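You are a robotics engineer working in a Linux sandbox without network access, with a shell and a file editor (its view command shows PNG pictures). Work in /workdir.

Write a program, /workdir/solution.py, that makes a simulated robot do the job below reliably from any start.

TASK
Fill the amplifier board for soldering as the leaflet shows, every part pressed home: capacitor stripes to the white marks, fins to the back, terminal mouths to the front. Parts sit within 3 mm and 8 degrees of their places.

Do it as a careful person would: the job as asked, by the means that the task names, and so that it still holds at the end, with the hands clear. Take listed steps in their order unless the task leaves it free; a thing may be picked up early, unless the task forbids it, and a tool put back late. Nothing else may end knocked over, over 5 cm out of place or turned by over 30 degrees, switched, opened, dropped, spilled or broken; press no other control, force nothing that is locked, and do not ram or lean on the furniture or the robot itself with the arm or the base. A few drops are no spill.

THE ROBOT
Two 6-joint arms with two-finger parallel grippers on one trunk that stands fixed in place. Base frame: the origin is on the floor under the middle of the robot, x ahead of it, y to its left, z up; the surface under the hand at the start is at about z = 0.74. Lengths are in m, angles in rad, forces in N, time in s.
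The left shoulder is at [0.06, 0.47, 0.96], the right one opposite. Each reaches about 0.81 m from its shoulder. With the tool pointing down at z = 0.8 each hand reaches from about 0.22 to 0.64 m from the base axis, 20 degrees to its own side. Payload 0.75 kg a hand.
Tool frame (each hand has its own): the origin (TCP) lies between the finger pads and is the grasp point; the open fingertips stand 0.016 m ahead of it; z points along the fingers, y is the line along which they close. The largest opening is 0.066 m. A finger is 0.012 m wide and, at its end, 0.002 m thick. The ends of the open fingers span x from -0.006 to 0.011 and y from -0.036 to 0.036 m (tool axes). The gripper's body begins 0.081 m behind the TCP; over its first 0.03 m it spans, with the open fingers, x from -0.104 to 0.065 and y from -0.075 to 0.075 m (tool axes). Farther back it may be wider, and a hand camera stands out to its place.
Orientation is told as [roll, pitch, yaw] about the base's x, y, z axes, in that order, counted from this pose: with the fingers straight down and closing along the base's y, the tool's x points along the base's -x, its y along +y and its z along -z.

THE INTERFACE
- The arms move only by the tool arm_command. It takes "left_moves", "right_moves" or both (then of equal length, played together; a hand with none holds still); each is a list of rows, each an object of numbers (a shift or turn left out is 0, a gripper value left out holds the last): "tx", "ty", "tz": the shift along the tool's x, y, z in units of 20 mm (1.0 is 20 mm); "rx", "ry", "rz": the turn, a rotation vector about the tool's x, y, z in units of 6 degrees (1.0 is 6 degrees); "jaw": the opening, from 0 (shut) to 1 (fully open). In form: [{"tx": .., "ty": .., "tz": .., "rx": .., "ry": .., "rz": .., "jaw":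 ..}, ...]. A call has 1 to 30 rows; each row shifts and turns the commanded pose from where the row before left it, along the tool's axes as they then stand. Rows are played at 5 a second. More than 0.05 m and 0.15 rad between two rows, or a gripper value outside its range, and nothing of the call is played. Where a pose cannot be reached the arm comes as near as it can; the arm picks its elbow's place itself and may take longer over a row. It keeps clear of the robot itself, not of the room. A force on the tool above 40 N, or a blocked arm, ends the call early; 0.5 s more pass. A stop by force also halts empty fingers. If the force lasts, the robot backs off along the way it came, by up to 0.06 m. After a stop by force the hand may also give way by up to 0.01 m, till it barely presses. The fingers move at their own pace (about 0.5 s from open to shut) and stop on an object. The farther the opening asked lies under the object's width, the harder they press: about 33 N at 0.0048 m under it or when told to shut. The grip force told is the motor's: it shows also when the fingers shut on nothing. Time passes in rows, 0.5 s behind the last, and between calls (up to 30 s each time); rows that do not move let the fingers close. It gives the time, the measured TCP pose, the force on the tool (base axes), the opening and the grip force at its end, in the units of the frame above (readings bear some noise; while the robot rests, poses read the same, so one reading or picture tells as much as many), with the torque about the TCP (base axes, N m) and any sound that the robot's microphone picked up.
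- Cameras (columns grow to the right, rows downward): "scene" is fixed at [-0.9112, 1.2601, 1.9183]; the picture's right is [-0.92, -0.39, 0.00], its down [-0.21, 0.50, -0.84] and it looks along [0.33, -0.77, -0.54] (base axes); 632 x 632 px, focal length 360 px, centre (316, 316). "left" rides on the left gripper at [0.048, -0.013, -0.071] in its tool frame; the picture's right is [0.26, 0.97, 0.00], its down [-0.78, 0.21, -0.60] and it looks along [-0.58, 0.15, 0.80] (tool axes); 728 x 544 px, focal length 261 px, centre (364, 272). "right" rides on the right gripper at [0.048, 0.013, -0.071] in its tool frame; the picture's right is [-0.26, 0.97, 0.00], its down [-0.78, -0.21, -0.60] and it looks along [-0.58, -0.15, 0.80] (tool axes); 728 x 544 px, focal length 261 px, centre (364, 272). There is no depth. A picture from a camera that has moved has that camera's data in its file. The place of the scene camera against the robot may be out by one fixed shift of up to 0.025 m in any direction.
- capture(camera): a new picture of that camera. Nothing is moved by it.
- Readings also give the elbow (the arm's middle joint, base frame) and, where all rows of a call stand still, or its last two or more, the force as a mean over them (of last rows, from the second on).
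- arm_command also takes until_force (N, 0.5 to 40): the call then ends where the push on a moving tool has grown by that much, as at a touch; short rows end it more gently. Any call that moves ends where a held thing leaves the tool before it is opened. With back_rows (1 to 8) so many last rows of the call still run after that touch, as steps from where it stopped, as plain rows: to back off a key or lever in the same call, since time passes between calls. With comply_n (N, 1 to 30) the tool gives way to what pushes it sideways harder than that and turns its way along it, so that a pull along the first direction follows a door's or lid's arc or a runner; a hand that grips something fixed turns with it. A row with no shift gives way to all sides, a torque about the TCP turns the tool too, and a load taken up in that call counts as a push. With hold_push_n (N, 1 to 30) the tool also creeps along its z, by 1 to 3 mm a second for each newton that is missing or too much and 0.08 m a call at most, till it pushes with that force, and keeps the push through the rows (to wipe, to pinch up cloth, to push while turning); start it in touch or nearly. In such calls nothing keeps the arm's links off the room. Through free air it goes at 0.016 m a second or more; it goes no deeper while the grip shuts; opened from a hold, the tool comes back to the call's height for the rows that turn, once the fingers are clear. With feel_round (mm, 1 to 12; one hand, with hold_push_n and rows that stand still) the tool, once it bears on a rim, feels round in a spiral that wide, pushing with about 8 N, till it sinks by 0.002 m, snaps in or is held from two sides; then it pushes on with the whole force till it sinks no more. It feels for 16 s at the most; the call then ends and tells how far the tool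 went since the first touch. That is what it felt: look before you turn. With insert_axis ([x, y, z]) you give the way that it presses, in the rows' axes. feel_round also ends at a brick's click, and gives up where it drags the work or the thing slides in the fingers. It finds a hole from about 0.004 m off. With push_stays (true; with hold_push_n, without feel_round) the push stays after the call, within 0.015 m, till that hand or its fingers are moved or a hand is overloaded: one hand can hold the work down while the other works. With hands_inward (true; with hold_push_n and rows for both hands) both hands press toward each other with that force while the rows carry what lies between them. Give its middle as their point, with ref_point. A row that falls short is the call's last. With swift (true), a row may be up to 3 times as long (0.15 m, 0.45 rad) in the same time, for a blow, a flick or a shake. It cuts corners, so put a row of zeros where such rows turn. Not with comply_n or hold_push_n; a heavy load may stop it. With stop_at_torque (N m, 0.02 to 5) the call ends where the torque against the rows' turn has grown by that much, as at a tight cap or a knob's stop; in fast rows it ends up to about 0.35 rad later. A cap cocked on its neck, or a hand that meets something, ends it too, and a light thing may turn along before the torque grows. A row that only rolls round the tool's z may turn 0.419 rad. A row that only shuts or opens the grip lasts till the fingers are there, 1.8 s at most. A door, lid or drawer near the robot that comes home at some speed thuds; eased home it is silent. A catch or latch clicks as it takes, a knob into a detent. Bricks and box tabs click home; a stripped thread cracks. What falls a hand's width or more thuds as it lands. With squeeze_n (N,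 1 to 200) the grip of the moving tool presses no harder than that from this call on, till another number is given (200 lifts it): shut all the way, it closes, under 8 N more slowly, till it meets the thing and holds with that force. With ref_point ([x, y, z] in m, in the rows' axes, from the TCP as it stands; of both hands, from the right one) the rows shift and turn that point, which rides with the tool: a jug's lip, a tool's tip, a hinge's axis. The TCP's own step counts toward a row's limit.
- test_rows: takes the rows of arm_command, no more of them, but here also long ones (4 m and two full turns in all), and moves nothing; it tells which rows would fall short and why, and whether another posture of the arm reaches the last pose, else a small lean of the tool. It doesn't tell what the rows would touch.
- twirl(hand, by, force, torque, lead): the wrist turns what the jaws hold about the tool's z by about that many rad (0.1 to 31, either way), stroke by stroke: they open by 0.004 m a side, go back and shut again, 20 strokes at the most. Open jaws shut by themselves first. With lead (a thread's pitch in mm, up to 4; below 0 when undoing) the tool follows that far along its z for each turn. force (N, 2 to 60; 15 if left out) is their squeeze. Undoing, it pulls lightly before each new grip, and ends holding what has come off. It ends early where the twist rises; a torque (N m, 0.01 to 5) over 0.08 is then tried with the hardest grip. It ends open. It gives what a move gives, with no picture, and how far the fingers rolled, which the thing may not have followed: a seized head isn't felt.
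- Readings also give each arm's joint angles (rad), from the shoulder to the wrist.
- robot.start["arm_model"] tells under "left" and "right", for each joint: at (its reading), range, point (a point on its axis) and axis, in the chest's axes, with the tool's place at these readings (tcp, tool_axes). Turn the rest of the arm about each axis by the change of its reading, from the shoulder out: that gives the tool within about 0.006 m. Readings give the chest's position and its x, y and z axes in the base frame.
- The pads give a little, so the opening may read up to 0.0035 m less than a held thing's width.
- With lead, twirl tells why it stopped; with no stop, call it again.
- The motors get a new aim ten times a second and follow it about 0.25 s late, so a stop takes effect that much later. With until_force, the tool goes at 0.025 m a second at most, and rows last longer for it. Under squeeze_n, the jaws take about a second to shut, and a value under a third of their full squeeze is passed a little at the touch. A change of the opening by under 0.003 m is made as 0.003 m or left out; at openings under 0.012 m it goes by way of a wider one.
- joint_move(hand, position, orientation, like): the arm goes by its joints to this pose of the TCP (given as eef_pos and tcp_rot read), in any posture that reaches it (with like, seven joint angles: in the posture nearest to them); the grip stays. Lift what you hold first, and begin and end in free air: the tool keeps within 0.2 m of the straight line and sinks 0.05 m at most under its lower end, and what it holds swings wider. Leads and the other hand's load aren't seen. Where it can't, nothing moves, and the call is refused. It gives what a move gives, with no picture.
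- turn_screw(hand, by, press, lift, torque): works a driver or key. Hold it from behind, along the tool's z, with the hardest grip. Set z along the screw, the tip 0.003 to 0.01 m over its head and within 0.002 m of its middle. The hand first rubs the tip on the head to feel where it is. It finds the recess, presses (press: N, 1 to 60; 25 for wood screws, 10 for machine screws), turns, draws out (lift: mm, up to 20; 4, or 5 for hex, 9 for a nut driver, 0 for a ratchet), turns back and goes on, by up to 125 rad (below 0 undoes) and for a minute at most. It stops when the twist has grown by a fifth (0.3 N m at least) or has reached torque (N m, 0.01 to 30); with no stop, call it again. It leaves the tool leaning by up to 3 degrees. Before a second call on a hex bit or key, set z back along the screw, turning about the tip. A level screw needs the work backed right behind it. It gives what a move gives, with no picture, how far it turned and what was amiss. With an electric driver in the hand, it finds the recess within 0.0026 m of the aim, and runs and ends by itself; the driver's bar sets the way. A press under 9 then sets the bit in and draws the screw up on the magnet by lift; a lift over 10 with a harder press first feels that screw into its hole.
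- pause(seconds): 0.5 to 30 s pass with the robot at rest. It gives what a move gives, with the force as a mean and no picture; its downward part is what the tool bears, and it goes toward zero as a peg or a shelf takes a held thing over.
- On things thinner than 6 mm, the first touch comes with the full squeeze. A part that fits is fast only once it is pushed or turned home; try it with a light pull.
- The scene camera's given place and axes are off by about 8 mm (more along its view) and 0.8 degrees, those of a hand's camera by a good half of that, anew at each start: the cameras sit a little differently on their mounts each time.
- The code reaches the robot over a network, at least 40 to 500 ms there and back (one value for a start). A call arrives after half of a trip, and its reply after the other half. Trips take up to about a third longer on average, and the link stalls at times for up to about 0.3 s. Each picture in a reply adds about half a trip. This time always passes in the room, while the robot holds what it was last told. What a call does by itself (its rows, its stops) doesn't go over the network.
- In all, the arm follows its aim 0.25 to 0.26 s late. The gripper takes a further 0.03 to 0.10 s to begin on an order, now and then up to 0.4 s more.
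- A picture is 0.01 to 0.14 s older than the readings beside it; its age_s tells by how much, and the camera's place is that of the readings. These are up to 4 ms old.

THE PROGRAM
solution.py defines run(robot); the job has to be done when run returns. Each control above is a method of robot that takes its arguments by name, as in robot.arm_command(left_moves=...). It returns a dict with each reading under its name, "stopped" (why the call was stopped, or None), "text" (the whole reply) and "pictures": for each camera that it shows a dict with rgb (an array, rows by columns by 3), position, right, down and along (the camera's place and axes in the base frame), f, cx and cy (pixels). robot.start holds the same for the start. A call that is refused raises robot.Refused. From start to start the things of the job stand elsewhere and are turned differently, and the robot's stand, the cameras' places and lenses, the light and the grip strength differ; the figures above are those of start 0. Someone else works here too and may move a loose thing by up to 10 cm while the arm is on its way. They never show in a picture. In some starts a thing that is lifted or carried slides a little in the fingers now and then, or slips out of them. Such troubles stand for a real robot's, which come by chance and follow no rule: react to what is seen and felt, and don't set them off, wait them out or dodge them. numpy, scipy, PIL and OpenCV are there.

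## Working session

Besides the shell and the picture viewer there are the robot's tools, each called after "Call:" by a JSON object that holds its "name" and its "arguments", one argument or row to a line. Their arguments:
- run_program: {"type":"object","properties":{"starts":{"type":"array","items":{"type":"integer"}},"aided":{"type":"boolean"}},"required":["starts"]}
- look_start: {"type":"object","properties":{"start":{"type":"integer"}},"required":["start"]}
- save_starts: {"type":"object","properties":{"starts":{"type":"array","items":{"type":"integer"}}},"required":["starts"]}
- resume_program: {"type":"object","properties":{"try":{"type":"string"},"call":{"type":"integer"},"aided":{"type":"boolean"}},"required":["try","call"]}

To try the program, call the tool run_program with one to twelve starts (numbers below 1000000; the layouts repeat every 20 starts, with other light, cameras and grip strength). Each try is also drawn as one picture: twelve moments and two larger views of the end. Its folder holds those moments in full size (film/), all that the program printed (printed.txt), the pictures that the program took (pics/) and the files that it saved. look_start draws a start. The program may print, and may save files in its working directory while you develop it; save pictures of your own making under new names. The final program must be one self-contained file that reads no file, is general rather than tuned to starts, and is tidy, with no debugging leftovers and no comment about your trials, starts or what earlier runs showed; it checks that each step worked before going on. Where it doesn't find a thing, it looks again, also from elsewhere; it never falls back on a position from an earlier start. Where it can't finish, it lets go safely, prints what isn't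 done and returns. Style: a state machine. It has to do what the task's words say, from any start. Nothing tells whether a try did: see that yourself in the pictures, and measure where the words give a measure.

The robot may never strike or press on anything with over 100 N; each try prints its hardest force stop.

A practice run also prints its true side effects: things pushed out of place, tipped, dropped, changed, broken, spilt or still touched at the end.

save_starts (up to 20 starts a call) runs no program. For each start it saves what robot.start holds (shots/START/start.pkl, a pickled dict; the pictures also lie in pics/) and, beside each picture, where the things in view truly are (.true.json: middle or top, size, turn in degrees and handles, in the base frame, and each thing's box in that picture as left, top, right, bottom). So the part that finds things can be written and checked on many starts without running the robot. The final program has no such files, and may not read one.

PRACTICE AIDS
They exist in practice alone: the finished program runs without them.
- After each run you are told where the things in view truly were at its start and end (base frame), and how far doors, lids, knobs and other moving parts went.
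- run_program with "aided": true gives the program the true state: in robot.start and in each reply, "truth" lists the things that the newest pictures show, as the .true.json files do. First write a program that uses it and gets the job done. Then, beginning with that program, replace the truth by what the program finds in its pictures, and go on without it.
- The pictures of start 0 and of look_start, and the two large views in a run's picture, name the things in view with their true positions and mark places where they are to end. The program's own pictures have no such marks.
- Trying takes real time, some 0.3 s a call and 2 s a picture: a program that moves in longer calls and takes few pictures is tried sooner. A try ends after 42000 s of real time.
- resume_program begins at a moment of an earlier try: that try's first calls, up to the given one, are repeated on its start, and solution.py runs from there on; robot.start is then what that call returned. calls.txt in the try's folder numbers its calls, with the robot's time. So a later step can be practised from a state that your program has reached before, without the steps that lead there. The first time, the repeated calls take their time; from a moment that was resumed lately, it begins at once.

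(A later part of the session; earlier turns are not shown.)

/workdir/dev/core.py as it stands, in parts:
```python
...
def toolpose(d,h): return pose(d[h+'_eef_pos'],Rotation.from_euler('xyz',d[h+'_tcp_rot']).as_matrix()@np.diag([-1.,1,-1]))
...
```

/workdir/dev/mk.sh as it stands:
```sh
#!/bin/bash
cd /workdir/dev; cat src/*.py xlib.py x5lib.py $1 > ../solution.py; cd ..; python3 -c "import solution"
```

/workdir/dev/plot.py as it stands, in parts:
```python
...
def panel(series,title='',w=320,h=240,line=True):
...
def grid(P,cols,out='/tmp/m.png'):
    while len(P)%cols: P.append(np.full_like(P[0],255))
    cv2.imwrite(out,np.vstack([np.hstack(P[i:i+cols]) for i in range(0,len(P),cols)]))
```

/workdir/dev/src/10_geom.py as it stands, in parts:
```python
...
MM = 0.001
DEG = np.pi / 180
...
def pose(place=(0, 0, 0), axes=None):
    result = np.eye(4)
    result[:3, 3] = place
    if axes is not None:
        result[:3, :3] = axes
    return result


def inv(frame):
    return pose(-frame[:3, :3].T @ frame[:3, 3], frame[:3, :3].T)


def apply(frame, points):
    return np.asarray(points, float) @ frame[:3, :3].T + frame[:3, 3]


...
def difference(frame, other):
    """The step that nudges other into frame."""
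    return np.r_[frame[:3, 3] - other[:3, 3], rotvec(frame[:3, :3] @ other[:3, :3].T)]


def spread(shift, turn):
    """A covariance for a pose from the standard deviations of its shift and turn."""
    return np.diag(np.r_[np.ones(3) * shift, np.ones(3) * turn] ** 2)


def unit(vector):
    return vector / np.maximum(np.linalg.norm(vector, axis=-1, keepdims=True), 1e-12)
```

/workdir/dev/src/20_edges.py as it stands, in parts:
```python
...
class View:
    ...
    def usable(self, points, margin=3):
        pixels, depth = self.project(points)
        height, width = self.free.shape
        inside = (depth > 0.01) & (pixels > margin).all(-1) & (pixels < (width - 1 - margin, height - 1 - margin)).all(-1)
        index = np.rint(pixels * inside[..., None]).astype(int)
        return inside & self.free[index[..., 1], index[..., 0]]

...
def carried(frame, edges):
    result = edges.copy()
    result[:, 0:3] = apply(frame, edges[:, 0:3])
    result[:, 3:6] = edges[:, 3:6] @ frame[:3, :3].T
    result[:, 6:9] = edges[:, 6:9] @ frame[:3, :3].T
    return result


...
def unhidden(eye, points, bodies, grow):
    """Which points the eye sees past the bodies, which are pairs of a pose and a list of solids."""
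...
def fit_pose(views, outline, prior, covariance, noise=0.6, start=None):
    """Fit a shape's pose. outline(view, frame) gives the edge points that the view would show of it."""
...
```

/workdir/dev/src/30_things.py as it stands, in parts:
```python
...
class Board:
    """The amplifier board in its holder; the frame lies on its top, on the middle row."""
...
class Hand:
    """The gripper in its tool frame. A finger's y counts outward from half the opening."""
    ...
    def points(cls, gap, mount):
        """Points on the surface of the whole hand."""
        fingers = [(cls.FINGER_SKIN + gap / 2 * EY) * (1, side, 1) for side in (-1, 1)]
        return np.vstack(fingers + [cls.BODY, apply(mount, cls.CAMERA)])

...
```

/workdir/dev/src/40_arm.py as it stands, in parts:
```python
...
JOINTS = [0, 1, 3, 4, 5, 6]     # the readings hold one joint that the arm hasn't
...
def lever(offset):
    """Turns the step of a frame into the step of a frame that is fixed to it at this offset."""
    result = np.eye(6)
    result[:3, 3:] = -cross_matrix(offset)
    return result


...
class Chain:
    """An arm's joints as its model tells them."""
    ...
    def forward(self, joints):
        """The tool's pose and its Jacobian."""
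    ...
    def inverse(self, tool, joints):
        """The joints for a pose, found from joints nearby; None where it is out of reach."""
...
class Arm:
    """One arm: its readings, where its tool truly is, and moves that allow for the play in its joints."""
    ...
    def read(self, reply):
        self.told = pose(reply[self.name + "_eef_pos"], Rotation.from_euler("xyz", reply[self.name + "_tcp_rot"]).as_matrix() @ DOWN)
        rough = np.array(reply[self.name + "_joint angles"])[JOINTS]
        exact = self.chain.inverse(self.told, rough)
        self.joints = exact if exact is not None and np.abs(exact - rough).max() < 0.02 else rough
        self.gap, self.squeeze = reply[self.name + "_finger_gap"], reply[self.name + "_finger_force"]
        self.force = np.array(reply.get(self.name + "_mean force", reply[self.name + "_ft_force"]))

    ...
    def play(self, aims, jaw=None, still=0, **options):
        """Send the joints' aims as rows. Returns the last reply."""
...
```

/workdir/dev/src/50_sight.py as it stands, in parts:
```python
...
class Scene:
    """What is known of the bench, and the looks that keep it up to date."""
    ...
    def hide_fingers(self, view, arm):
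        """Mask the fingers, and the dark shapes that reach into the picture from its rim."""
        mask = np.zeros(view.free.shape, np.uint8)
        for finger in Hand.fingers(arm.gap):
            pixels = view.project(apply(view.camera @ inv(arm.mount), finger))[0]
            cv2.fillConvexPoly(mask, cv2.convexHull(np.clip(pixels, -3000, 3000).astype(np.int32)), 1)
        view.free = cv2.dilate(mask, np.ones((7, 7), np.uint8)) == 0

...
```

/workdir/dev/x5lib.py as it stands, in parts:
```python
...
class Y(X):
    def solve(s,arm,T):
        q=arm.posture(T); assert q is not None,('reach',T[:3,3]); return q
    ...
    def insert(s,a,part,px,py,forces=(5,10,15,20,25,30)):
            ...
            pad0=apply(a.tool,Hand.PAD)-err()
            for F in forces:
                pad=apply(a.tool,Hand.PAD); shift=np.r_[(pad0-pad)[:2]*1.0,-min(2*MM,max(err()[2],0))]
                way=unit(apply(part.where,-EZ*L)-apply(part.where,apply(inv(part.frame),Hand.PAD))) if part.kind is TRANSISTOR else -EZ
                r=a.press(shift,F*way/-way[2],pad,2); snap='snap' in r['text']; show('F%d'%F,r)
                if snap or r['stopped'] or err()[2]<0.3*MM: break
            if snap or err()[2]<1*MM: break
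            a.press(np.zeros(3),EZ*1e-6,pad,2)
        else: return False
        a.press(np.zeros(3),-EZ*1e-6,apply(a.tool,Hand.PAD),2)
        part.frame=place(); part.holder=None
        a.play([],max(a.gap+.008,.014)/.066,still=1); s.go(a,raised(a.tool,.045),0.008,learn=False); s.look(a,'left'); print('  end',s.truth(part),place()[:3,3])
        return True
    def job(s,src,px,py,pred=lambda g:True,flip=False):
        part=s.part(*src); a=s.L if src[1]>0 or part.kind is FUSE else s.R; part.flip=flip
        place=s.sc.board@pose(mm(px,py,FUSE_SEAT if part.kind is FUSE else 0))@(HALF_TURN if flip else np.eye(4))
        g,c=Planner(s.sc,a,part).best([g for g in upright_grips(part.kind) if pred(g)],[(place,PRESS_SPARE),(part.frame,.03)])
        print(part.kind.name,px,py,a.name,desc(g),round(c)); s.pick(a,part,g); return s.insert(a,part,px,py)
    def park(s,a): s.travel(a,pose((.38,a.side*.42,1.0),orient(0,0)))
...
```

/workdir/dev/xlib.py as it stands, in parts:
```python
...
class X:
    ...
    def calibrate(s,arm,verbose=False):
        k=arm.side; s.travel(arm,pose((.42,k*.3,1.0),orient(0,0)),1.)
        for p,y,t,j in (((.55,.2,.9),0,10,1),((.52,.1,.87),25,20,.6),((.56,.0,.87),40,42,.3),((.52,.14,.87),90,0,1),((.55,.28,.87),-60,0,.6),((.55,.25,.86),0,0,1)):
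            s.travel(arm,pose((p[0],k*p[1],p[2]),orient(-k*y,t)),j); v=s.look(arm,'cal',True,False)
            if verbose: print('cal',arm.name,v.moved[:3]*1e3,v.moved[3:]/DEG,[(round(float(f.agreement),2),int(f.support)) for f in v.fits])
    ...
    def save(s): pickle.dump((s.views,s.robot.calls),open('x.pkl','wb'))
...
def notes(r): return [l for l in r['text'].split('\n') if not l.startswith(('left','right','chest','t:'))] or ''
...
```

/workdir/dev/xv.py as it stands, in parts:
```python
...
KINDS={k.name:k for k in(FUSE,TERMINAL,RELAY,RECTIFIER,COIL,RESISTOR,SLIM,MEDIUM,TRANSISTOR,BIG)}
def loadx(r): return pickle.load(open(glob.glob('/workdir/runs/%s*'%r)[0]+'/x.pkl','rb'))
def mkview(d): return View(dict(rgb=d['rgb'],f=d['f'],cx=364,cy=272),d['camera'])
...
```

View /workdir/start0/pics/000_scene.png

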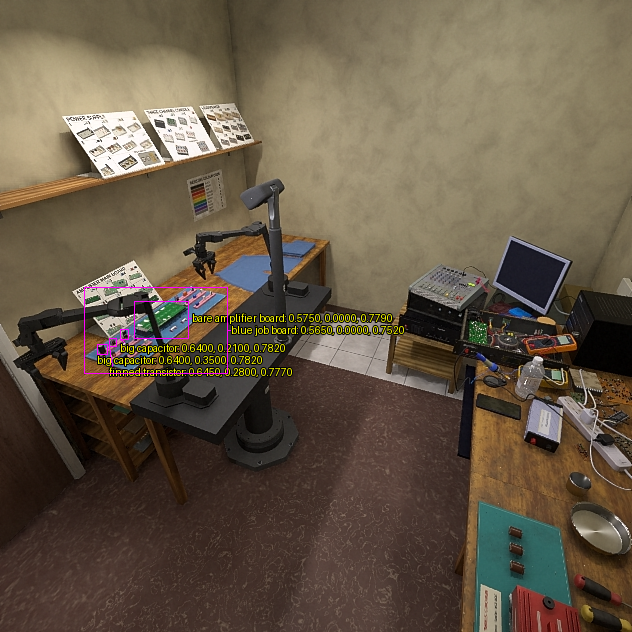

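```bash
cd /workdir && ls runs && cat runs/016*/printed.txt | cut -c1-220 | head -120; cat dev/core.py dev/mont.py
```

```text
002_start1
003_start2
004_start2
005_start6
006_start6
007_start12
007_start14
007_start19
007_start3
007_start8
008_start2
009_start2
010_start2
011_start2
012_start2
013_start2
014_start2
015_start2
016_start2
coil 0 -108 right heading 30 lean 12 h 13 w 18 17
  seen 0.64 [ 0.56  0.75 -0.06] [ 0.22 -0.45 -0.  ]
  pick [-0.1, -0.6, 0.4] 1 gap 0.0164 33.1 fit 0.73 [-0.35 -0.08  0.75] [-0.58  1.19 -0.05] (-90.0, 0)
    land  [0.9 0.  5.4] [ 0. -0.  0.] F [0. 0. 2.] [19. -3. 10.]  
    F5    [ 0.  -0.8  3.8] [-1.  2.  0.] F [-1. -1.  7.] [25. 18.  5.] (0.59, -90.0, 0, [0.79, 0.818]) 
    F10   [-0.2 -0.5  1.5] [-1.  1.  0.] F [ 2.  0. 11.] [38. 23. 16.] (0.65, -90.0, 1, [0.787, 0.816]) 
    F15   [-0.7 -1.7 -0.5] [-3. -0. -0.] F [10.  5. 15.] [49. 31. 22.] (0.57, -90.0, 3, [0.785, 0.814]) ['heard: snap']
  end ([0.573, -0.108, 0.799], -90.0, 2, [0.785, 0.814]) [ 0.57 -0.11  0.79]
resistor 0 -65 right heading -0 lean 24 h 13 w 14 34
  seen 0.47 [ 0.84 -0.36  0.18] [ 0.25 -0.6  -0.19]
  pick [0.4, 0.4, -1.4] 6 gap 0.0127 33.0 fit 0.62 [ 0.06 -0.1   0.14] [0.23 0.32 0.3 ] (-89.0, 1)
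    land  [ 3.4 -2.9  6.6] [-1. -1. -1.] F [6. 6. 2.] [-19.  23. -15.]  
    land  [-0.4 -1.   5.7] [-0.  0. -0.] F [-6. -6.  3.] [ 11.  14. -13.]  
    F5    [ 0.4 -0.4  4.3] [ 0. -1. -1.] F [-4. -6.  7.] [ 15.  35. -18.] (0.64, -91.0, 2, [0.79, 0.823]) 
    F10   [ 0.2 -0.4  2.5] [ 1.  1. -1.] F [ 2. -1. 14.] [35. 38.  2.] (0.68, -92.0, 2, [0.788, 0.822]) 
    F15   [ 0.1  0.  -0.6] [ 3.  2. -2.] F [ 3. -2. 15.] [50. 39. 18.] (0.73, -93.0, 3, [0.785, 0.819]) ['heard: snap']
  end ([0.573, -0.066, 0.802], -90.0, 2, [0.785, 0.819]) [ 0.57 -0.06  0.79]
resistor 0 -34 right heading 36 lean 24 h 21 w 17 61
  seen 0.67 [0.43 0.69 0.07] [-0.02 -0.68 -0.02]
  pick [-0.3, 0.4, -1.3] 3 gap 0.0158 33.0 fit 0.7 [ 0.08  0.15 -0.06] [-0.4  -0.02  0.43] (-90.0, 0)
    land  [ 0.3 -2.3  6.5] [-0. -0.  0.] F [-8. -7.  2.] [18.  1. -7.]  
    land  [0.9 0.7 8.1] [ 0. -0.  0.] F [2. 1. 1.] [19.  3.  2.]  
    F5    [-0.  -0.1  5. ] [-0. -1. -0.] F [ 0. -1.  4.] [22. 20.  8.] (0.66, -91.0, 0, [0.79, 0.823]) 
    F10   [ 0.2 -0.3  4.7] [ 0. -1. -0.] F [ 4.  3. 13.] [41. 27. 20.] (0.71, -91.0, 0, [0.79, 0.823]) 
    F15   [0.6 0.3 0.5] [ 3. -6.  1.] F [ 6.  4. 16.] [48. 37. 27.] (0.67, -90.0, 5, [0.785, 0.819]) ['heard: snap']
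  end ([0.573, -0.035, 0.802], -90.0, 3, [0.785, 0.819]) [ 0.57 -0.03  0.79]
medium capacitor -43 18 right heading 50 lean 27 h 13 w 18 31
  seen 0.66 [ 0.18  0.44 -0.05] [ 0.07 -0.1  -0.5 ]
  pick [0.1, 0.3, -0.5] 2 gap 0.0164 33.1 fit 0.71 [-0.01 -0.05  0.09] [0.14 0.17 0.1 ] (-90.0, 0)
    land  [-0.2  1.3  6.3] [ 0. -0.  0.] F [-0. -1.  2.] [19.  1.  5.]  
    land  [-0.1  0.5  6.4] [0. 0. 0.] F [0. 0. 1.] [16. 11. -7.]  
    F5    [ 0.  -0.4  4.4] [-0. -1. -0.] F [0. 1. 6.] [27. 19. 14.] (0.68, -89.0, 2, [0.79, 0.83]) 
    F10   [-0.  -0.4  3.9] [-0. -2. -0.] F [ 3.  4. 11.] [45. 26. 26.] (0.66, -90.0, 3, [0.789, 0.829]) 
    F15   [ 0.  -0.1  2.3] [ 2. -4. -1.] F [ 7.  8. 16.] [58. 32. 42.] (0.67, -90.0, 6, [0.787, 0.828]) 
    F20   [-0.9 -2.3  1.5] [ 2. -6. -1.] F [ 6.  7. 20.] [76. 35. 50.] (0.5, -89.0, 10, [0.786, 0.828]) 
    F25   [-2.5 -4.5 -0.8] [ 1. -5. -0.] F [ 8.  8. 20.] [95. 30. 66.] (0.28, -89.0, 11, [0.785, 0.828]) 
  end ([0.529, 0.014, 0.807], -90.0, 7, [0.787, 0.828]) [0.53 0.02 0.79]
transistor 41 -64 right heading -0 lean 39 h 13 w 24 48
  seen 0.59 [ 0.9  -1.28  0.55] [-0.33  0.11  0.12]
  pick [-0.2, -0.4, -1.7] 6 gap 0.0229 33.2 fit 0.53 [-0.33 -0.12  0.51] [ 0.37 -0.7   0.3 ] (-90.0, 0)
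    land  [1.1 1.7 6.6] [ 0. -0.  0.] F [-0.  0.  3.] [13. 16. -1.]  
    land  [ 0.8 -1.2  6.6] [-0. -0. -0.] F [-8. -7.  3.] [ 21. -12.   2.]  
    land  [-0.3 -1.   6.2] [-1.  0. -0.] F [-6. -6.  4.] [ 15.  14. -13.]  
    F5    [-0.8 -0.7  5. ] [0. 2. 1.] F [ 3. -2.  9.] [35. 10. 15.] (0.57, -90.0, 2, [0.79, 0.829]) 
    F10   [-1.4 -0.2  3.6] [ 3.  3. -1.] F [ 6. -2. 15.] [50. 33. 24.] (0.53, -92.0, 3, [0.788, 0.828]) 
    F15   [-8.1  0.4  1.4] [ 6. 13. -2.] F [12. -5. 18.] [68. 40. 31.] (0.43, -91.0, 7, [0.786, 0.828]) 
    F20   [-17.1   2.4   1.2] [12. 19. -6.] F [-6. -4. -1.] [ 21. -13.   9.] (0.22, -89.0, 13, [0.785, 0.83]) ['stops so far: 1', 'stopped in row 2 (right hand): the arm was blocked (hand on something outside); the comma
    land  [-1.  -0.1  4.5] [-0. -0.  0.] F [-4. -5.  2.] [ 23. -20.  12.]  ['stops so far: 1']
    F5    [-3.2  0.7  0. ] [ 1.  1. -0.] F [ 4.  1. 10.] [34. 10. 14.] (0.24, -90.0, 3, [0.791, 0.831]) ['stops so far: 1']
  end ([0.692, -0.086, 0.76], -144.0, 90, [0.752, 0.768]) [ 0.61 -0.06  0.79]
import glob,os
_d=os.path.dirname(os.path.abspath(__file__))
for _f in sorted(glob.glob(_d+'/src/*.py')): exec(compile(open(_f).read(),_f,'exec'))
np.set_printoptions(precision=4,suppress=True,linewidth=200)
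from mont import *
def pic(d): return list(d['pictures'].values())[0]
def campose(p): return pose(p['position'],Rotation.from_matrix(np.array([p['right'],p['down'],p['along']]).T).as_matrix())
def toolpose(d,h): return pose(d[h+'_eef_pos'],Rotation.from_euler('xyz',d[h+'_tcp_rot']).as_matrix()@np.diag([-1.,1,-1]))
def overlay(view,edges,scale=2,col=(255,255,0),img=None,crop=None):
    im=cv2.resize(view.rgb.astype(np.uint8),None,fx=scale,fy=scale,interpolation=cv2.INTER_CUBIC) if img is None else img
    if len(edges):
        uv,_=view.project(edges[:,:3])
        for u,v in (uv+0.5)*scale-0.5:
            if abs(u)<1e4 and abs(v)<1e4: cv2.circle(im,(int(round(u*4)),int(round(v*4))),3,col,-1,cv2.LINE_AA,2)
    return im
import sys,glob,pickle,numpy as np
from PIL import Image, ImageDraw
def loadlog(r):
    return pickle.load(open(glob.glob('/workdir/runs/%s*'%r)[0]+'/log.pkl','rb'))
def mont(items,out='/tmp/m.png',cols=2,rot=True,scale=1.0,crop=None):
    ims=[]
    for name,a in items:
        im=Image.fromarray(np.ascontiguousarray(a))
        if crop: im=im.crop(crop)
        if rot: im=im.rotate(180)
        if scale!=1: im=im.resize((int(im.width*scale),int(im.height*scale)),Image.LANCZOS)
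        ImageDraw.Draw(im).text((4,4),str(name),fill=(255,255,0))
        ims.append(im.convert('RGB'))
    w=max(i.width for i in ims);h=max(i.height for i in ims)
    W=Image.new('RGB',(w*cols,h*((len(ims)+cols-1)//cols)))
    for i,im in enumerate(ims): W.paste(im,((i%cols)*w,(i//cols)*h))
    W.save(out)
if __name__=='__main__':
    L=loadlog(sys.argv[1])
    it=[(f"{a} {L[int(a)]['tag']}",list(L[int(a)]['pictures'].values())[0]['rgb']) for a in sys.argv[2].split(',')]
    kw=eval('dict(%s)'%(sys.argv[3] if len(sys.argv)>3 else ''))
    mont(it,**kw)
```

```bash
cd /workdir/dev && cat kk.py; cat > pa.py <<'E'
from xv import *
np.set_printoptions(precision=2,suppress=True,linewidth=200)
V,C=loadx(sys.argv[1]); h='right'
st=pickle.load(open('/workdir/shots/2/start.pkl','rb'))
ch=Chain(st['arm_model'][h],np.array(st['chest position']))
for i,d in enumerate(V):
    if d['tag'][0]!='F' and d['tag']!='close': continue
    n=d['n']-1
    while C[n][0]=='capture': n-=1
    rep=C[n][2]; T=toolpose(rep,h); q=ch.inverse(T,np.array(rep[h+'_joint angles'])[JOINTS]); J=ch.forward(q)[1]
    W=np.r_[rep[h+'_ft_force'],rep[h+'_moment']]; tau=J.T@W
    Jp=lever(T[:3,:3]@Hand.PAD)@J
    Fs=np.linalg.solve(Jp[:3,[0,2,4]].T,tau[[0,2,4]])
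    rad=unit(np.r_[(T[:3,3]-ch.points[1])[:2],0])
    # direct camera fit
    v=mkview(d); B=d['board']; eye=v.camera[:3,3]; e=carried(B,Board.edges)
    class A: gap=d['gap']; mount=inv(d['tool'])@d['camera']
    Scene.hide_fingers(None,v,A); e=e[v.usable(e[:,:3])]
    e=e[unhidden(eye,e[:,:3],[(F,KINDS[k].solids) for k,F,_ in d['parts']],1*MM)]; pv=pose(eye)
    f=fit_pose([v],lambda v,m:(lambda r:r[v.usable(r[:,:3])])(carried(m@inv(pv),e)),pv,spread(2*MM,0.7*DEG))
    tool=inv(f.frame@inv(pv))@d['tool']
    dp=apply(tool,Hand.PAD)-apply(d['tool'],Hand.PAD); dr=apply(tool,Hand.PAD)-apply(T,Hand.PAD)
    if d['tag']=='close': dr0=dr; a0=difference(tool,T)[3:]; print()
    print('%3d %-5s'%(i,d['tag']),'tau',tau,'F(0,2,4) r %.1f z %.1f'%(Fs@rad,Fs[2]),'lever',Jp[2,[1,2,4]],rad@Jp[:3,[1,2,4]],'| direct-ekf',dp*1e3,'flex',(dr-dr0)*1e3,(difference(tool,T)[3:]-a0)*1e3,round(f.agreement,2))
E
python3 pa.py 016
```

```text
from xv import *
from plot import *
import pickle
s=pickle.load(open('../shots/2/start.pkl','rb'))
ch=Chain(s['arm_model']['right'],np.array(s['chest position']))
D=[];Tq=[]
for r in ('009','010','012'):
    V,C=loadx(r); aim=toolpose(s,'right'); qa=np.array(s['right_joint angles'])[JOINTS]
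    for k,kw,rep in C:
        if k!='arm_command' or 'right_moves' not in kw: continue
        if 'hold_push_n' in kw or rep['stopped']: break
        for row in kw['right_moves']:
            v=np.array([row.get(a,0) for a in('tx','ty','tz','rx','ry','rz')]); aim=aim@pose(v[:3]*.02,rot(v[3:]*6*DEG)); qa=ch.inverse(aim,qa)
        q=ch.inverse(toolpose(rep,'right'),qa); J=ch.forward(q)[1]
        w=np.r_[rep['right_ft_force'],rep['right_moment']]
        D.append(qa-q); Tq.append(-J.T@w)
D=np.array(D);Tq=np.array(Tq); print(len(D))
for j in range(6):
    p=np.polyfit(D[:,j],Tq[:,j],1); print(j,p,np.std(Tq[:,j]-np.polyval(p,D[:,j])))
grid([panel([(D[:,j]*1e3,Tq[:,j])],'j%d'%j,400,320,line=False) for j in range(6)],3)

  4 close tau [ 0.18 -0.43 -0.46  0.01 -0.24 -0.02] F(0,2,4) r 1.0 z 0.6 lever [-0.63 -0.35 -0.05] [-0.14 -0.25 -0.2 ] | direct-ekf [0.13 0.04 0.11] flex [0. 0. 0.] [0. 0. 0.] 0.8
  5 F5    tau [-0.32 -4.1  -2.1  -0.14 -0.23 -0.04] F(0,2,4) r -0.6 z 6.5 lever [-0.63 -0.35 -0.06] [-0.15 -0.27 -0.2 ] | direct-ekf [0.05 0.24 0.18] flex [-0.19  0.15  0.34] [ 1.8  -0.07  0.3 ] 0.79
  6 F10   tau [-0.34 -7.31 -4.42 -0.14 -1.12 -0.04] F(0,2,4) r 2.5 z 10.7 lever [-0.63 -0.35 -0.06] [-0.15 -0.27 -0.2 ] | direct-ekf [0.27 0.15 0.17] flex [0.12 0.   0.49] [1.14 0.59 1.25] 0.8
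  7 F15   tau [ -0.71 -11.14  -8.08  -0.22  -2.9   -0.04] F(0,2,4) r 10.0 z 15.4 lever [-0.63 -0.35 -0.06] [-0.16 -0.27 -0.2 ] | direct-ekf [0.2  0.01 0.25] flex [ 0.1  -0.22  0.8 ] [ 1.45 -0.64  3.6 ] 0.8

 13 close tau [ 0.2  -0.99 -1.01 -0.08 -0.63 -0.03] F(0,2,4) r 2.8 z 0.9 lever [-0.66 -0.36 -0.06] [-0.15 -0.23 -0.2 ] | direct-ekf [ 0.2   0.67 -0.19] flex [0. 0. 0.] [0. 0. 0.] 0.85
 14 F5    tau [-1.4  -3.62 -0.96 -0.64  0.88 -0.05] F(0,2,4) r -6.2 z 6.9 lever [-0.66 -0.36 -0.06] [-0.15 -0.24 -0.2 ] | direct-ekf [0.29 0.44 0.02] flex [ 0.16 -0.2   0.47] [-1.07 -1.09 -0.74] 0.82
 15 F10   tau [-1.09 -9.18 -5.17 -0.94 -0.99 -0.08] F(0,2,4) r 0.9 z 13.7 lever [-0.66 -0.36 -0.06] [-0.16 -0.24 -0.2 ] | direct-ekf [ 0.45  0.2  -0.07] flex [ 0.36 -0.6   0.3 ] [ 1.11 -0.61  0.35] 0.82
 16 F15   tau [ -1.67 -10.25  -5.85  -1.31  -1.21  -0.26] F(0,2,4) r 1.6 z 15.2 lever [-0.66 -0.36 -0.06] [-0.16 -0.24 -0.2 ] | direct-ekf [ 0.73 -0.01  0.01] flex [ 0.71 -1.08  0.2 ] [2.2  0.12 1.91] 0.81

 22 close tau [ 0.6  -0.39 -1.67  0.05 -1.63 -0.12] F(0,2,4) r 9.0 z -1.0 lever [-0.68 -0.39 -0.09] [-0.13 -0.23 -0.19] | direct-ekf [ 0.52  0.11 -0.09] flex [0. 0. 0.] [0. 0. 0.] 0.8
 23 F5    tau [-0.35 -2.56 -1.51 -0.19 -0.49 -0.08] F(0,2,4) r 1.0 z 3.3 lever [-0.68 -0.39 -0.09] [-0.14 -0.24 -0.19] | direct-ekf [ 0.52 -0.05  0.11] flex [ 0.01 -0.26  0.18] [ 0.52 -0.84  0.43] 0.76
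 24 F10   tau [-0.12 -9.6  -6.34 -0.12 -2.19 -0.06] F(0,2,4) r 5.2 z 13.1 lever [-0.68 -0.39 -0.09] [-0.14 -0.24 -0.19] | direct-ekf [ 0.19 -0.03  0.16] flex [-0.26 -0.24  0.29] [ 0.62 -0.43  1.28] 0.76
 25 F15   tau [ -0.46 -12.1   -8.12  -0.2   -2.94  -0.05] F(0,2,4) r 7.8 z 16.2 lever [-0.68 -0.38 -0.09] [-0.15 -0.24 -0.19] | direct-ekf [ 0.23 -0.15  0.11] flex [-0.06 -0.53  0.34] [ 1.17 -0.51  1.39] 0.76

 31 close tau [ 0.42 -0.77 -0.44  0.06 -0.08 -0.01] F(0,2,4) r -0.2 z 1.3 lever [-0.68 -0.4  -0.11] [-0.13 -0.25 -0.18] | direct-ekf [ 0.24 -0.17  0.02] flex [0. 0. 0.] [0. 0. 0.] 0.81
 32 F5    tau [ 0.32 -4.6  -2.88  0.2  -0.98  0.01] F(0,2,4) r 2.0 z 5.9 lever [-0.68 -0.4  -0.1 ] [-0.15 -0.26 -0.18] | direct-ekf [ 0.18 -0.3   0.3 ] flex [-0.13 -0.26  0.38] [ 0.69 -0.03  2.28] 0.78
 33 F10   tau [ 0.46 -8.64 -5.9   0.28 -2.22 -0.02] F(0,2,4) r 5.9 z 11.1 lever [-0.68 -0.4  -0.1 ] [-0.15 -0.26 -0.18] | direct-ekf [ 0.28 -0.06  0.23] flex [ 0.16 -0.08  0.52] [ 0.55 -0.38  1.09] 0.78
 34 F15   tau [  0.02 -12.53  -9.15   0.25  -3.71  -0.04] F(0,2,4) r 11.3 z 15.7 lever [-0.68 -0.39 -0.1 ] [-0.15 -0.26 -0.18] | direct-ekf [ 0.26 -0.14  0.27] flex [ 0.25 -0.26  0.74] [-0.02  0.03  0.65] 0.79
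 35 F20   tau [  0.62 -15.5  -10.64   0.29  -3.97  -0.13] F(0,2,4) r 10.4 z 20.2 lever [-0.68 -0.39 -0.1 ] [-0.15 -0.26 -0.18] | direct-ekf [0.5  0.2  0.13] flex [ 0.73 -0.01  0.89] [ 0.71 -0.73 -0.83] 0.77
 36 F25   tau [ -0.01 -15.96 -11.39   0.44  -4.51   0.02] F(0,2,4) r 13.4 z 20.1 lever [-0.68 -0.39 -0.1 ] [-0.16 -0.26 -0.19] | direct-ekf [0.7  0.62 0.09] flex [1.11 0.33 1.07] [-0.68  0.3  -2.58] 0.76

 42 close tau [-0.36 -0.57 -0.04 -0.14  0.25 -0.05] F(0,2,4) r -1.6 z 1.1 lever [-0.69 -0.39 -0.08] [-0.14 -0.23 -0.17] | direct-ekf [ 0.67  1.05 -0.47] flex [0. 0. 0.] [0. 0. 0.] 0.85
 43 F5    tau [-2.11 -5.93 -3.46 -1.24 -0.52 -0.1 ] F(0,2,4) r 0.6 z 8.7 lever [-0.69 -0.39 -0.08] [-0.15 -0.23 -0.18] | direct-ekf [0.65 0.58 0.05] flex [ 0.07 -0.66  0.43] [ 1.51  1.51 -1.31] 0.82
 44 F10   tau [ -3.63 -10.89  -6.85  -2.13  -1.82  -0.15] F(0,2,4) r 5.7 z 14.3 lever [-0.69 -0.39 -0.08] [-0.15 -0.24 -0.18] | direct-ekf [0.96 0.17 0.11] flex [ 0.46 -1.47  0.14] [ 1.68  0.59 -0.1 ] 0.83
 45 F15   tau [ -6.98 -13.09  -8.41  -3.11  -2.39  -0.39] F(0,2,4) r 8.2 z 17.0 lever [-0.69 -0.39 -0.09] [-0.15 -0.24 -0.18] | direct-ekf [ 1.57 -0.02  0.07] flex [ 1.21 -2.39 -0.53] [4.22 1.09 4.87] 0.85
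 46 F20   tau [-0.11  1.76  1.99  0.24  1.29  0.06] F(0,2,4) r -6.1 z -1.4 lever [-0.68 -0.39 -0.09] [-0.16 -0.24 -0.19] | direct-ekf [ 1.76  1.16 -0.03] flex [ 1.15 -1.55 -1.47] [11.54  1.35 13.56] 0.8

 47 close tau [ 1.7   4.17  1.59  0.81 -0.47  0.01] F(0,2,4) r 3.5 z -6.6 lever [-0.68 -0.39 -0.06] [-0.16 -0.26 -0.16] | direct-ekf [ 1.    1.35 -0.75] flex [0. 0. 0.] [0. 0. 0.] 0.75
 48 F5    tau [-1.01 -7.36 -4.77 -1.4  -0.92 -0.17] F(0,2,4) r 2.7 z 10.5 lever [-0.68 -0.39 -0.06] [-0.15 -0.25 -0.16] | direct-ekf [-0.2   0.06  0.11] flex [-1.35 -1.17  0.68] [ 0.52 -0.87 -8.29] 0.75
```

```bash
cd /workdir/dev && sed -i "s/('009','010','012')/sys.argv[1:]/" kk.py && python3 kk.py 016 014
```

```text
224
0 [80.039  0.07 ] 0.46336008591956385
1 [132.8011   2.5089] 2.6253896037683315
2 [125.1398  -0.9317] 1.9566520180746543
3 [18.1372  0.192 ] 0.30499145337176126
4 [58.776   0.6836] 1.0678339137619572
5 [ 3.6171 -0.0332] 0.07270868072801057
```

View /tmp/m.png

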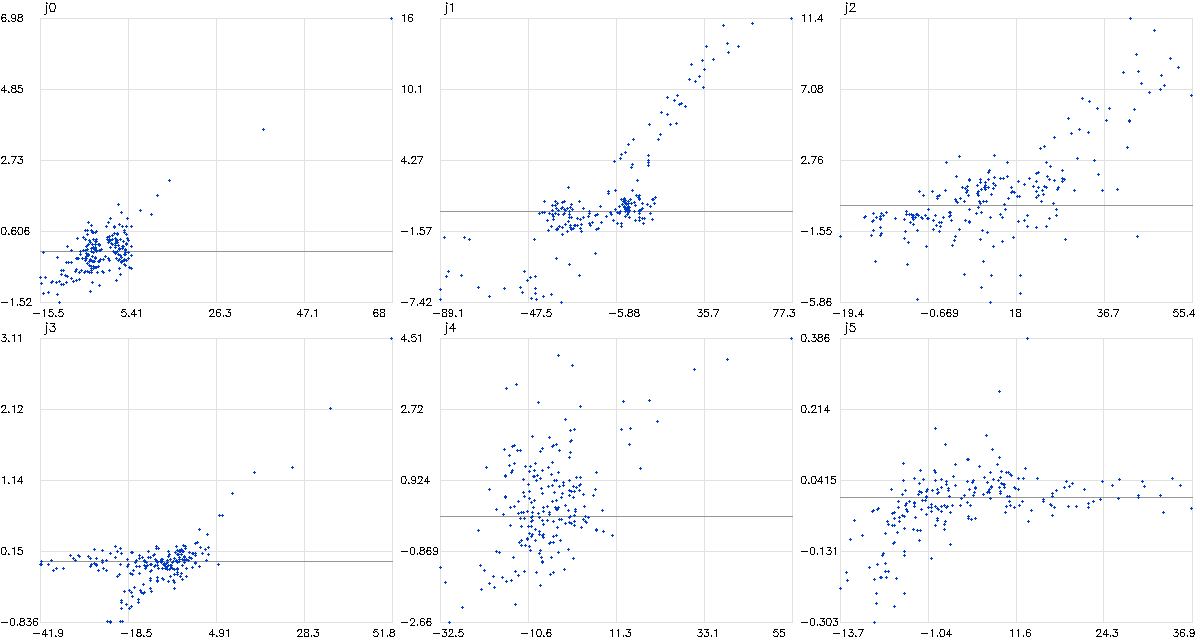

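```bash
cd /workdir/dev && cat > x6.py <<'E'
def ident(x,a):
    rng=np.random.default_rng(1); q0=a.joints.copy(); pad=apply(a.tool,Hand.PAD); K=np.array([90,230,200,50,70,20.]); out=[]
    J=lever(pad-a.tool[:3,3])@a.chain.forward(q0)[1]
    for i in range(45):
        F=np.r_[rng.uniform(-9,9,2),-rng.uniform(12,24)]
        aim=q0+a.lead.mean(0)+J[:3].T@F/K+np.r_[0,0.015,0,0,0,0]+rng.uniform(-1,1,6)*np.r_[.005,.005,.005,.008,.008,.02]
        r=a.play([aim],still=2)
        if r['stopped']: print('stopped',notes(r)); break
        out.append((a.aim.copy(),a.joints.copy(),a.chain.forward(a.joints)[1],r[a.name+'_ft_force'],a.force,r[a.name+'_moment'],F,apply(a.tool,Hand.PAD)-pad))
    pickle.dump(out,open('id_%s.pkl'%a.name,'wb'))
def run(robot):
    x=Y(robot); Arm.STIFFNESS=np.array([90,230,200,50,70,20.]); x.hook=ident
    try:
        x.park(x.L); x.calibrate(x.R)
        x.job((.565,-.21),-43,-47); x.park(x.R); x.calibrate(x.L)
        x.job((.565,.21),-43,18)
    finally: x.save()
E
python3 - <<'E'
s=open('x5lib.py').read()
s=s.replace("        else: return False\n","        else: return False\n        if getattr(s,'hook',None) and snap: s.hook(s,a)\n")
open('x5lib.py','w').write(s)
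E
./mk.sh x6.py
```

```text
(no output)
```

Call:
{"name": "run_program", "arguments": {
  "starts": [2,3],
  "aided": true
}}

```text
start 2: the program ran to its end; ended at 162 s after 144 calls; force stops 1, the hardest at 40 N; side effects: none; picture: runs/017_start2/film.png
truly, at the start (base frame, m): big capacitor middle [0.64, 0.21, 0.782], turned -90.0 degrees; big capacitor middle [0.64, 0.35, 0.782], turned 90.0 degrees; medium capacitor middle [0.565, 0.21, 0.777], turned -90.0 degrees; medium capacitor middle [0.64, -0.35, 0.777], turned -90.0 degrees; slim capacitor middle [0.49, 0.28, 0.773], turned 90.0 degrees; cement resistor middle [0.49, 0.21, 0.774], turned -90.0 degrees; cement resistor middle [0.565, 0.28, 0.774], turned -90.0 degrees; copper coil middle [0.565, 0.35, 0.772], turned -90.0 degrees; copper coil middle [0.565, -0.21, 0.772], turned -90.0 degrees; finned transistor middle [0.645, 0.28, 0.777], turned -90.0 degrees; finned transistor middle [0.645, -0.21, 0.777], turned -90.0 degrees; speaker relay middle [0.64, -0.28, 0.774], turned 90.0 degrees; bridge rectifier middle [0.49, 0.35, 0.772], turned -90.0 degrees; terminal block middle [0.49, -0.21, 0.771], turned -90.0 degrees; terminal block middle [0.565, -0.28, 0.771], turned 90.0 degrees; cartridge fuse middle [0.459, -0.045, 0.764], turned -90.0 degrees
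truly, at the end (base frame, m): big capacitor middle [0.64, 0.21, 0.782], turned -90.0 degrees; big capacitor middle [0.64, 0.35, 0.782], turned 90.0 degrees; slim capacitor middle [0.49, -0.35, 0.773], turned -90.0 degrees; cement resistor middle [0.49, -0.28, 0.774], turned -90.0 degrees; cement resistor middle [0.565, -0.35, 0.774], turned -90.0 degrees; copper coil middle [0.53, -0.053, 0.799], turned -90.0 degrees; finned transistor middle [0.645, 0.28, 0.777], turned -90.0 degrees; terminal block middle [0.49, -0.21, 0.771], turned -90.0 degrees; cartridge fuse middle [0.459, -0.045, 0.764], turned -90.0 degrees; bare amplifier board middle [0.574, -0.006, 0.779], turned -90.0 degrees; blue job board middle [0.565, 0.0, 0.752], turned -90.0 degrees; amplifier board leaflet middle [0.848, -0.011, 0.873], turned -91.0 degrees
coil -43 -47 right heading 30 lean 15 h 13 w 18 18
  seen 0.64 [ 0.43  0.33 -0.1 ] [ 0.21 -0.45 -0.  ]
  pick [0.2, -0.7, -0.2] 4 gap 0.0164 33.1 fit 0.75 [-0.06  0.04  0.21] [-0.5   0.39  0.11] (-90.0, 0)
    land  [-0.1 -0.2  5.5] [-0. -0.  0.] F [-2. -1.  2.] [17.  3.  1.]  
    F5    [0.1 0.2 3.7] [ 0. -1.  0.] F [1. 2. 8.] [30. 11.  8.] (0.63, -90.0, 3, [0.789, 0.819]) 
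    F10   [ 0.5 -0.1  0.4] [-0. -1.  0.] F [ 1. -1. 12.] [41. 21. 14.] (0.62, -90.0, 3, [0.786, 0.815]) 
    F15   [ 0.8 -0.1 -0.9] [-0. -2.  0.] F [ 4.  4. 18.] [55. 28. 20.] (0.51, -90.0, 3, [0.785, 0.814]) ['heard: snap']
  end ([0.53, -0.053, 0.799], -90.0, 2, [0.785, 0.814]) [ 0.53 -0.05  0.79]
medium capacitor -43 18 left heading -40 lean 21 h 13 w 18 24
  seen 0.07 [-0.03 -1.28  0.02] [0.32 0.1  0.49]
  pick [14.2, 16.0, 10.1] 6 gap 0.0 0.0 fit 0.03 [0. 0. 0.] [0. 0. 0.] (-46.0, 90)
    land  [-2.9  2.3 -6. ] [ 1.  1. -0.] F [ 1. -0.  1.] [ 6.  0. -1.]  ['stops so far: 1, the hardest at 40 N']
    land  [0.9 0.6 3.6] [0. 0. 0.] F [-1.  0.  1.] [15. -3. -2.]  ['stops so far: 1, the hardest at 40 N']
    F5    [ -5.1   4.9 -14.5] [1. 1. 0.] F [0. 0. 2.] [12.  8. -1.] (0.02, -46.0, 90, [0.763, 0.784]) ['stops so far: 1, the hardest at 40 N']
  end ([0.562, 0.207, 0.774], -46.0, 90, [0.763, 0.784]) [0.53 0.02 0.79]

start 3: the program ran to its end; ended at 187 s after 141 calls; force stops 0; side effects: none; picture: runs/017_start3/film.png
truly, at the start (base frame, m): big capacitor middle [0.64, 0.21, 0.782], turned -90.0 degrees; big capacitor middle [0.64, 0.35, 0.782], turned 90.0 degrees; medium capacitor middle [0.565, 0.21, 0.777], turned -90.0 degrees; medium capacitor middle [0.64, -0.35, 0.777], turned -90.0 degrees; slim capacitor middle [0.49, 0.28, 0.773], turned 90.0 degrees; cement resistor middle [0.49, 0.21, 0.774], turned -90.0 degrees; cement resistor middle [0.565, 0.28, 0.774], turned -90.0 degrees; cement resistor middle [0.49, -0.28, 0.774], turned -90.0 degrees; copper coil middle [0.565, 0.35, 0.772], turned -90.0 degrees; copper coil middle [0.565, -0.21, 0.772], turned -90.0 degrees; finned transistor middle [0.645, 0.28,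 0.777], turned -90.0 degrees; finned transistor middle [0.645, -0.21, 0.777], turned -90.0 degrees; speaker relay middle [0.64, -0.28, 0.774], turned 90.0 degrees; bridge rectifier middle [0.49, 0.35, 0.772], turned -90.0 degrees; terminal block middle [0.49, -0.21, 0.771], turned -90.0 degrees; terminal block middle [0.565, -0.28, 0.771], turned 90.0 degrees
truly, at the end (base frame, m): big capacitor middle [0.64, 0.21, 0.782], turned -90.0 degrees; big capacitor middle [0.64, 0.35, 0.782], turned 90.0 degrees; medium capacitor middle [0.527, 0.024, 0.805], turned -91.0 degrees; medium capacitor middle [0.64, -0.35, 0.777], turned -90.0 degrees; slim capacitor middle [0.49, -0.35, 0.773], turned -90.0 degrees; cement resistor middle [0.49, -0.28, 0.774], turned -90.0 degrees; copper coil middle [0.526, -0.041, 0.802], turned -91.0 degrees; finned transistor middle [0.646, 0.28, 0.777], turned -90.0 degrees; finned transistor middle [0.646, -0.21, 0.777], turned -90.0 degrees; speaker relay middle [0.64, -0.28, 0.774], turned 90.0 degrees; terminal block middle [0.49, -0.21, 0.771], turned -90.0 degrees; cartridge fuse middle [0.459, -0.045, 0.764], turned -90.0 degrees; bare amplifier board middle [0.571, 0.005, 0.779], turned -91.0 degrees; blue job board middle [0.565, 0.0, 0.752], turned -90.0 degrees; amplifier board leaflet middle [0.841, 0.019, 0.873], turned -90.0 degrees
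coil -43 -47 right heading 40 lean 15 h 13 w 18 18
  seen 0.7 [ 0.26  0.09 -0.04] [ 0.05 -0.2  -0.  ]
  pick [-0.9, -0.3, -1.3] 4 gap 0.0163 33.0 fit 0.81 [-0.21  0.12  0.45] [-0.75  1.3   0.21] (-90.0, 1)
    land  [ 0.5 -0.   7.5] [ 0. -0. -0.] F [-2. -2.  0.] [16.  9. -8.]  
    F5    [ 0.  -0.4  5.1] [-1.  1. -0.] F [1. 1. 5.] [23. 20. -1.] (0.68, -90.0, 1, [0.791, 0.819]) 
    F10   [ 0.4 -0.4  4.1] [-1.  0. -0.] F [ 3.  4. 12.] [39. 25.  9.] (0.75, -90.0, 1, [0.79, 0.818]) 
    F15   [-1.5 -0.6 -0.9] [ 0.  1. -0.] F [ 3.  2. 16.] [51. 32. 13.] (0.39, -89.0, 4, [0.787, 0.817]) 
  end ([0.53, -0.048, 0.802], -90.0, 4, [0.787, 0.816]) [ 0.53 -0.05  0.79]
medium capacitor -43 18 left heading -40 lean 21 h 13 w 18 25
  seen 0.68 [-0.31  0.95  0.08] [ 0.01  0.13 -1.4 ]
  pick [-0.4, 0.9, -1.3] 1 gap 0.0164 33.4 fit 0.73 [0.02 0.06 0.01] [-0.05 -0.29 -0.  ] (-90.0, 0)
    land  [ 1.7 -1.3  7.5] [-1. -0. -0.] F [ 1. -1.  1.] [21.  5.  5.]  
    land  [ 1.8 -0.6  9.4] [-1. -1. -0.] F [0. 1. 1.] [ 30. -20.  16.]  
    land  [-0.2 -0.7  7.3] [-0.  0. -0.] F [-1. -0.  4.] [19. 10. -6.]  
    F5    [-0.1 -0.8  5.8] [-0. -0.  2.] F [ 2. -2. 10.] [38.  4. 17.] (0.72, -86.0, 1, [0.791, 0.83]) 
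    F10   [-0.1 -0.1  4.6] [-1. -1.  2.] F [ 3. -2. 15.] [53. 12. 21.] (0.74, -86.0, 2, [0.79, 0.83]) 
    F15   [0.3 0.6 0.1] [-3. -3. -2.] F [ 3. -4. 18.] [60. 25. 20.] (0.7, -90.0, 5, [0.785, 0.825]) ['heard: snap']
  end ([0.527, 0.024, 0.805], -91.0, 0, [0.785, 0.824]) [0.53 0.02 0.79]
```

```bash
cd /workdir/dev && ls ../runs/017_*; cat > id1.py <<'E'
from core import *
from plot import *
import pickle,glob
np.set_printoptions(precision=2,suppress=True,linewidth=200)
P=[]
for f in sorted(glob.glob('../runs/017*/id_*.pkl')):
    D=pickle.load(open(f,'rb')); print(f,len(D))
    d=np.array([a-q for a,q,*_ in D]); tau=np.array([-J.T@np.r_[Fm,M] for a,q,J,F,Fm,M,Fc,dp in D])
    for j in range(6):
        p=np.polyfit(d[:,j],tau[:,j],1); print(j,p,np.std(tau[:,j]-np.polyval(p,d[:,j])).round(2))
    P+=[panel([(d[:,j]*1e3,tau[:,j])],'j%d'%j,240,240,line=False) for j in range(6)]
    Fc=np.array([x[6] for x in D]); Fm=-np.array([x[4] for x in D]); A=np.c_[Fc,np.ones(len(D))]
    print(np.linalg.lstsq(A,Fm,rcond=None)[0].T, np.std(Fm-A@np.linalg.lstsq(A,Fm,rcond=None)[0],0))
    print(np.array([x[7] for x in D])[::3].T*1e3)
    print('inst-mean',np.std([np.array(x[3])-x[4] for x in D],0),'M',np.std([x[5] for x in D],0))
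grid(P,6)
E
python3 id1.py
```

```text
../runs/017_start2:
calls.txt
film
film.png
id_right.pkl
pics
printed.txt
solution.py
x.pkl

../runs/017_start3:
calls.txt
film
film.png
id_left.pkl
pics
printed.txt
solution.py
x.pkl
../runs/017_start2/id_right.pkl 45
0 [76.82  0.14] 0.27
1 [217.17   3.53] 1.54
2 [123.77   3.22] 1.81
3 [51.26  0.13] 0.14
4 [89.04  0.6 ] 0.75
5 [9.09 0.01] 0.08
[[ 1.13  0.2   0.02  2.33]
 [ 0.25  1.03  0.14  4.79]
 [-0.03 -0.02  1.12 -3.97]] [2.67 2.68 1.74]
[[-0.02 -1.02 -1.4  -1.31 -0.92 -1.55 -1.1  -0.98 -2.19 -1.12 -1.13 -1.28 -0.82 -0.75 -0.4 ]
 [ 0.8  -0.48 -0.99 -0.46 -2.78 -2.49 -2.56 -2.13 -2.44 -3.49 -3.05 -4.05 -4.24 -5.08 -4.99]
 [-1.31 -2.03 -2.07 -1.51 -1.99 -2.14 -1.77 -1.83 -1.74 -1.84 -1.75 -1.85 -1.67 -2.17 -1.84]]
inst-mean [0.77 0.82 0.89] M [0.14 0.17 0.08]
../runs/017_start3/id_left.pkl 45
0 [81.14  0.09] 0.34
1 [186.66   5.37] 1.94
2 [86.08  2.59] 1.94
3 [54.72  0.15] 0.16
4 [77.54  1.23] 0.76
5 [ 9.65 -0.01] 0.07
[[ 1.08 -0.17  0.35  7.55]
 [-0.14  1.08 -0.37 -7.92]
 [ 0.    0.03  1.07 -1.23]] [4.   4.03 2.8 ]
[[ 0.08 -0.91 -1.56 -2.44 -1.98 -3.19 -3.31 -3.13 -4.3  -3.74 -3.8  -4.15 -3.36 -3.56 -3.06]
 [ 0.05  1.13  1.27  2.54  3.03  4.25  5.04  5.79  6.21  5.54  5.45  4.95  5.56  4.64  4.98]
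 [-0.33 -3.99 -5.94 -5.65 -5.91 -6.11 -6.13 -5.96 -6.41 -6.18 -6.22 -6.36 -6.17 -6.19 -5.9 ]]
inst-mean [1.13 0.91 1.12] M [0.2  0.2  0.06]
```

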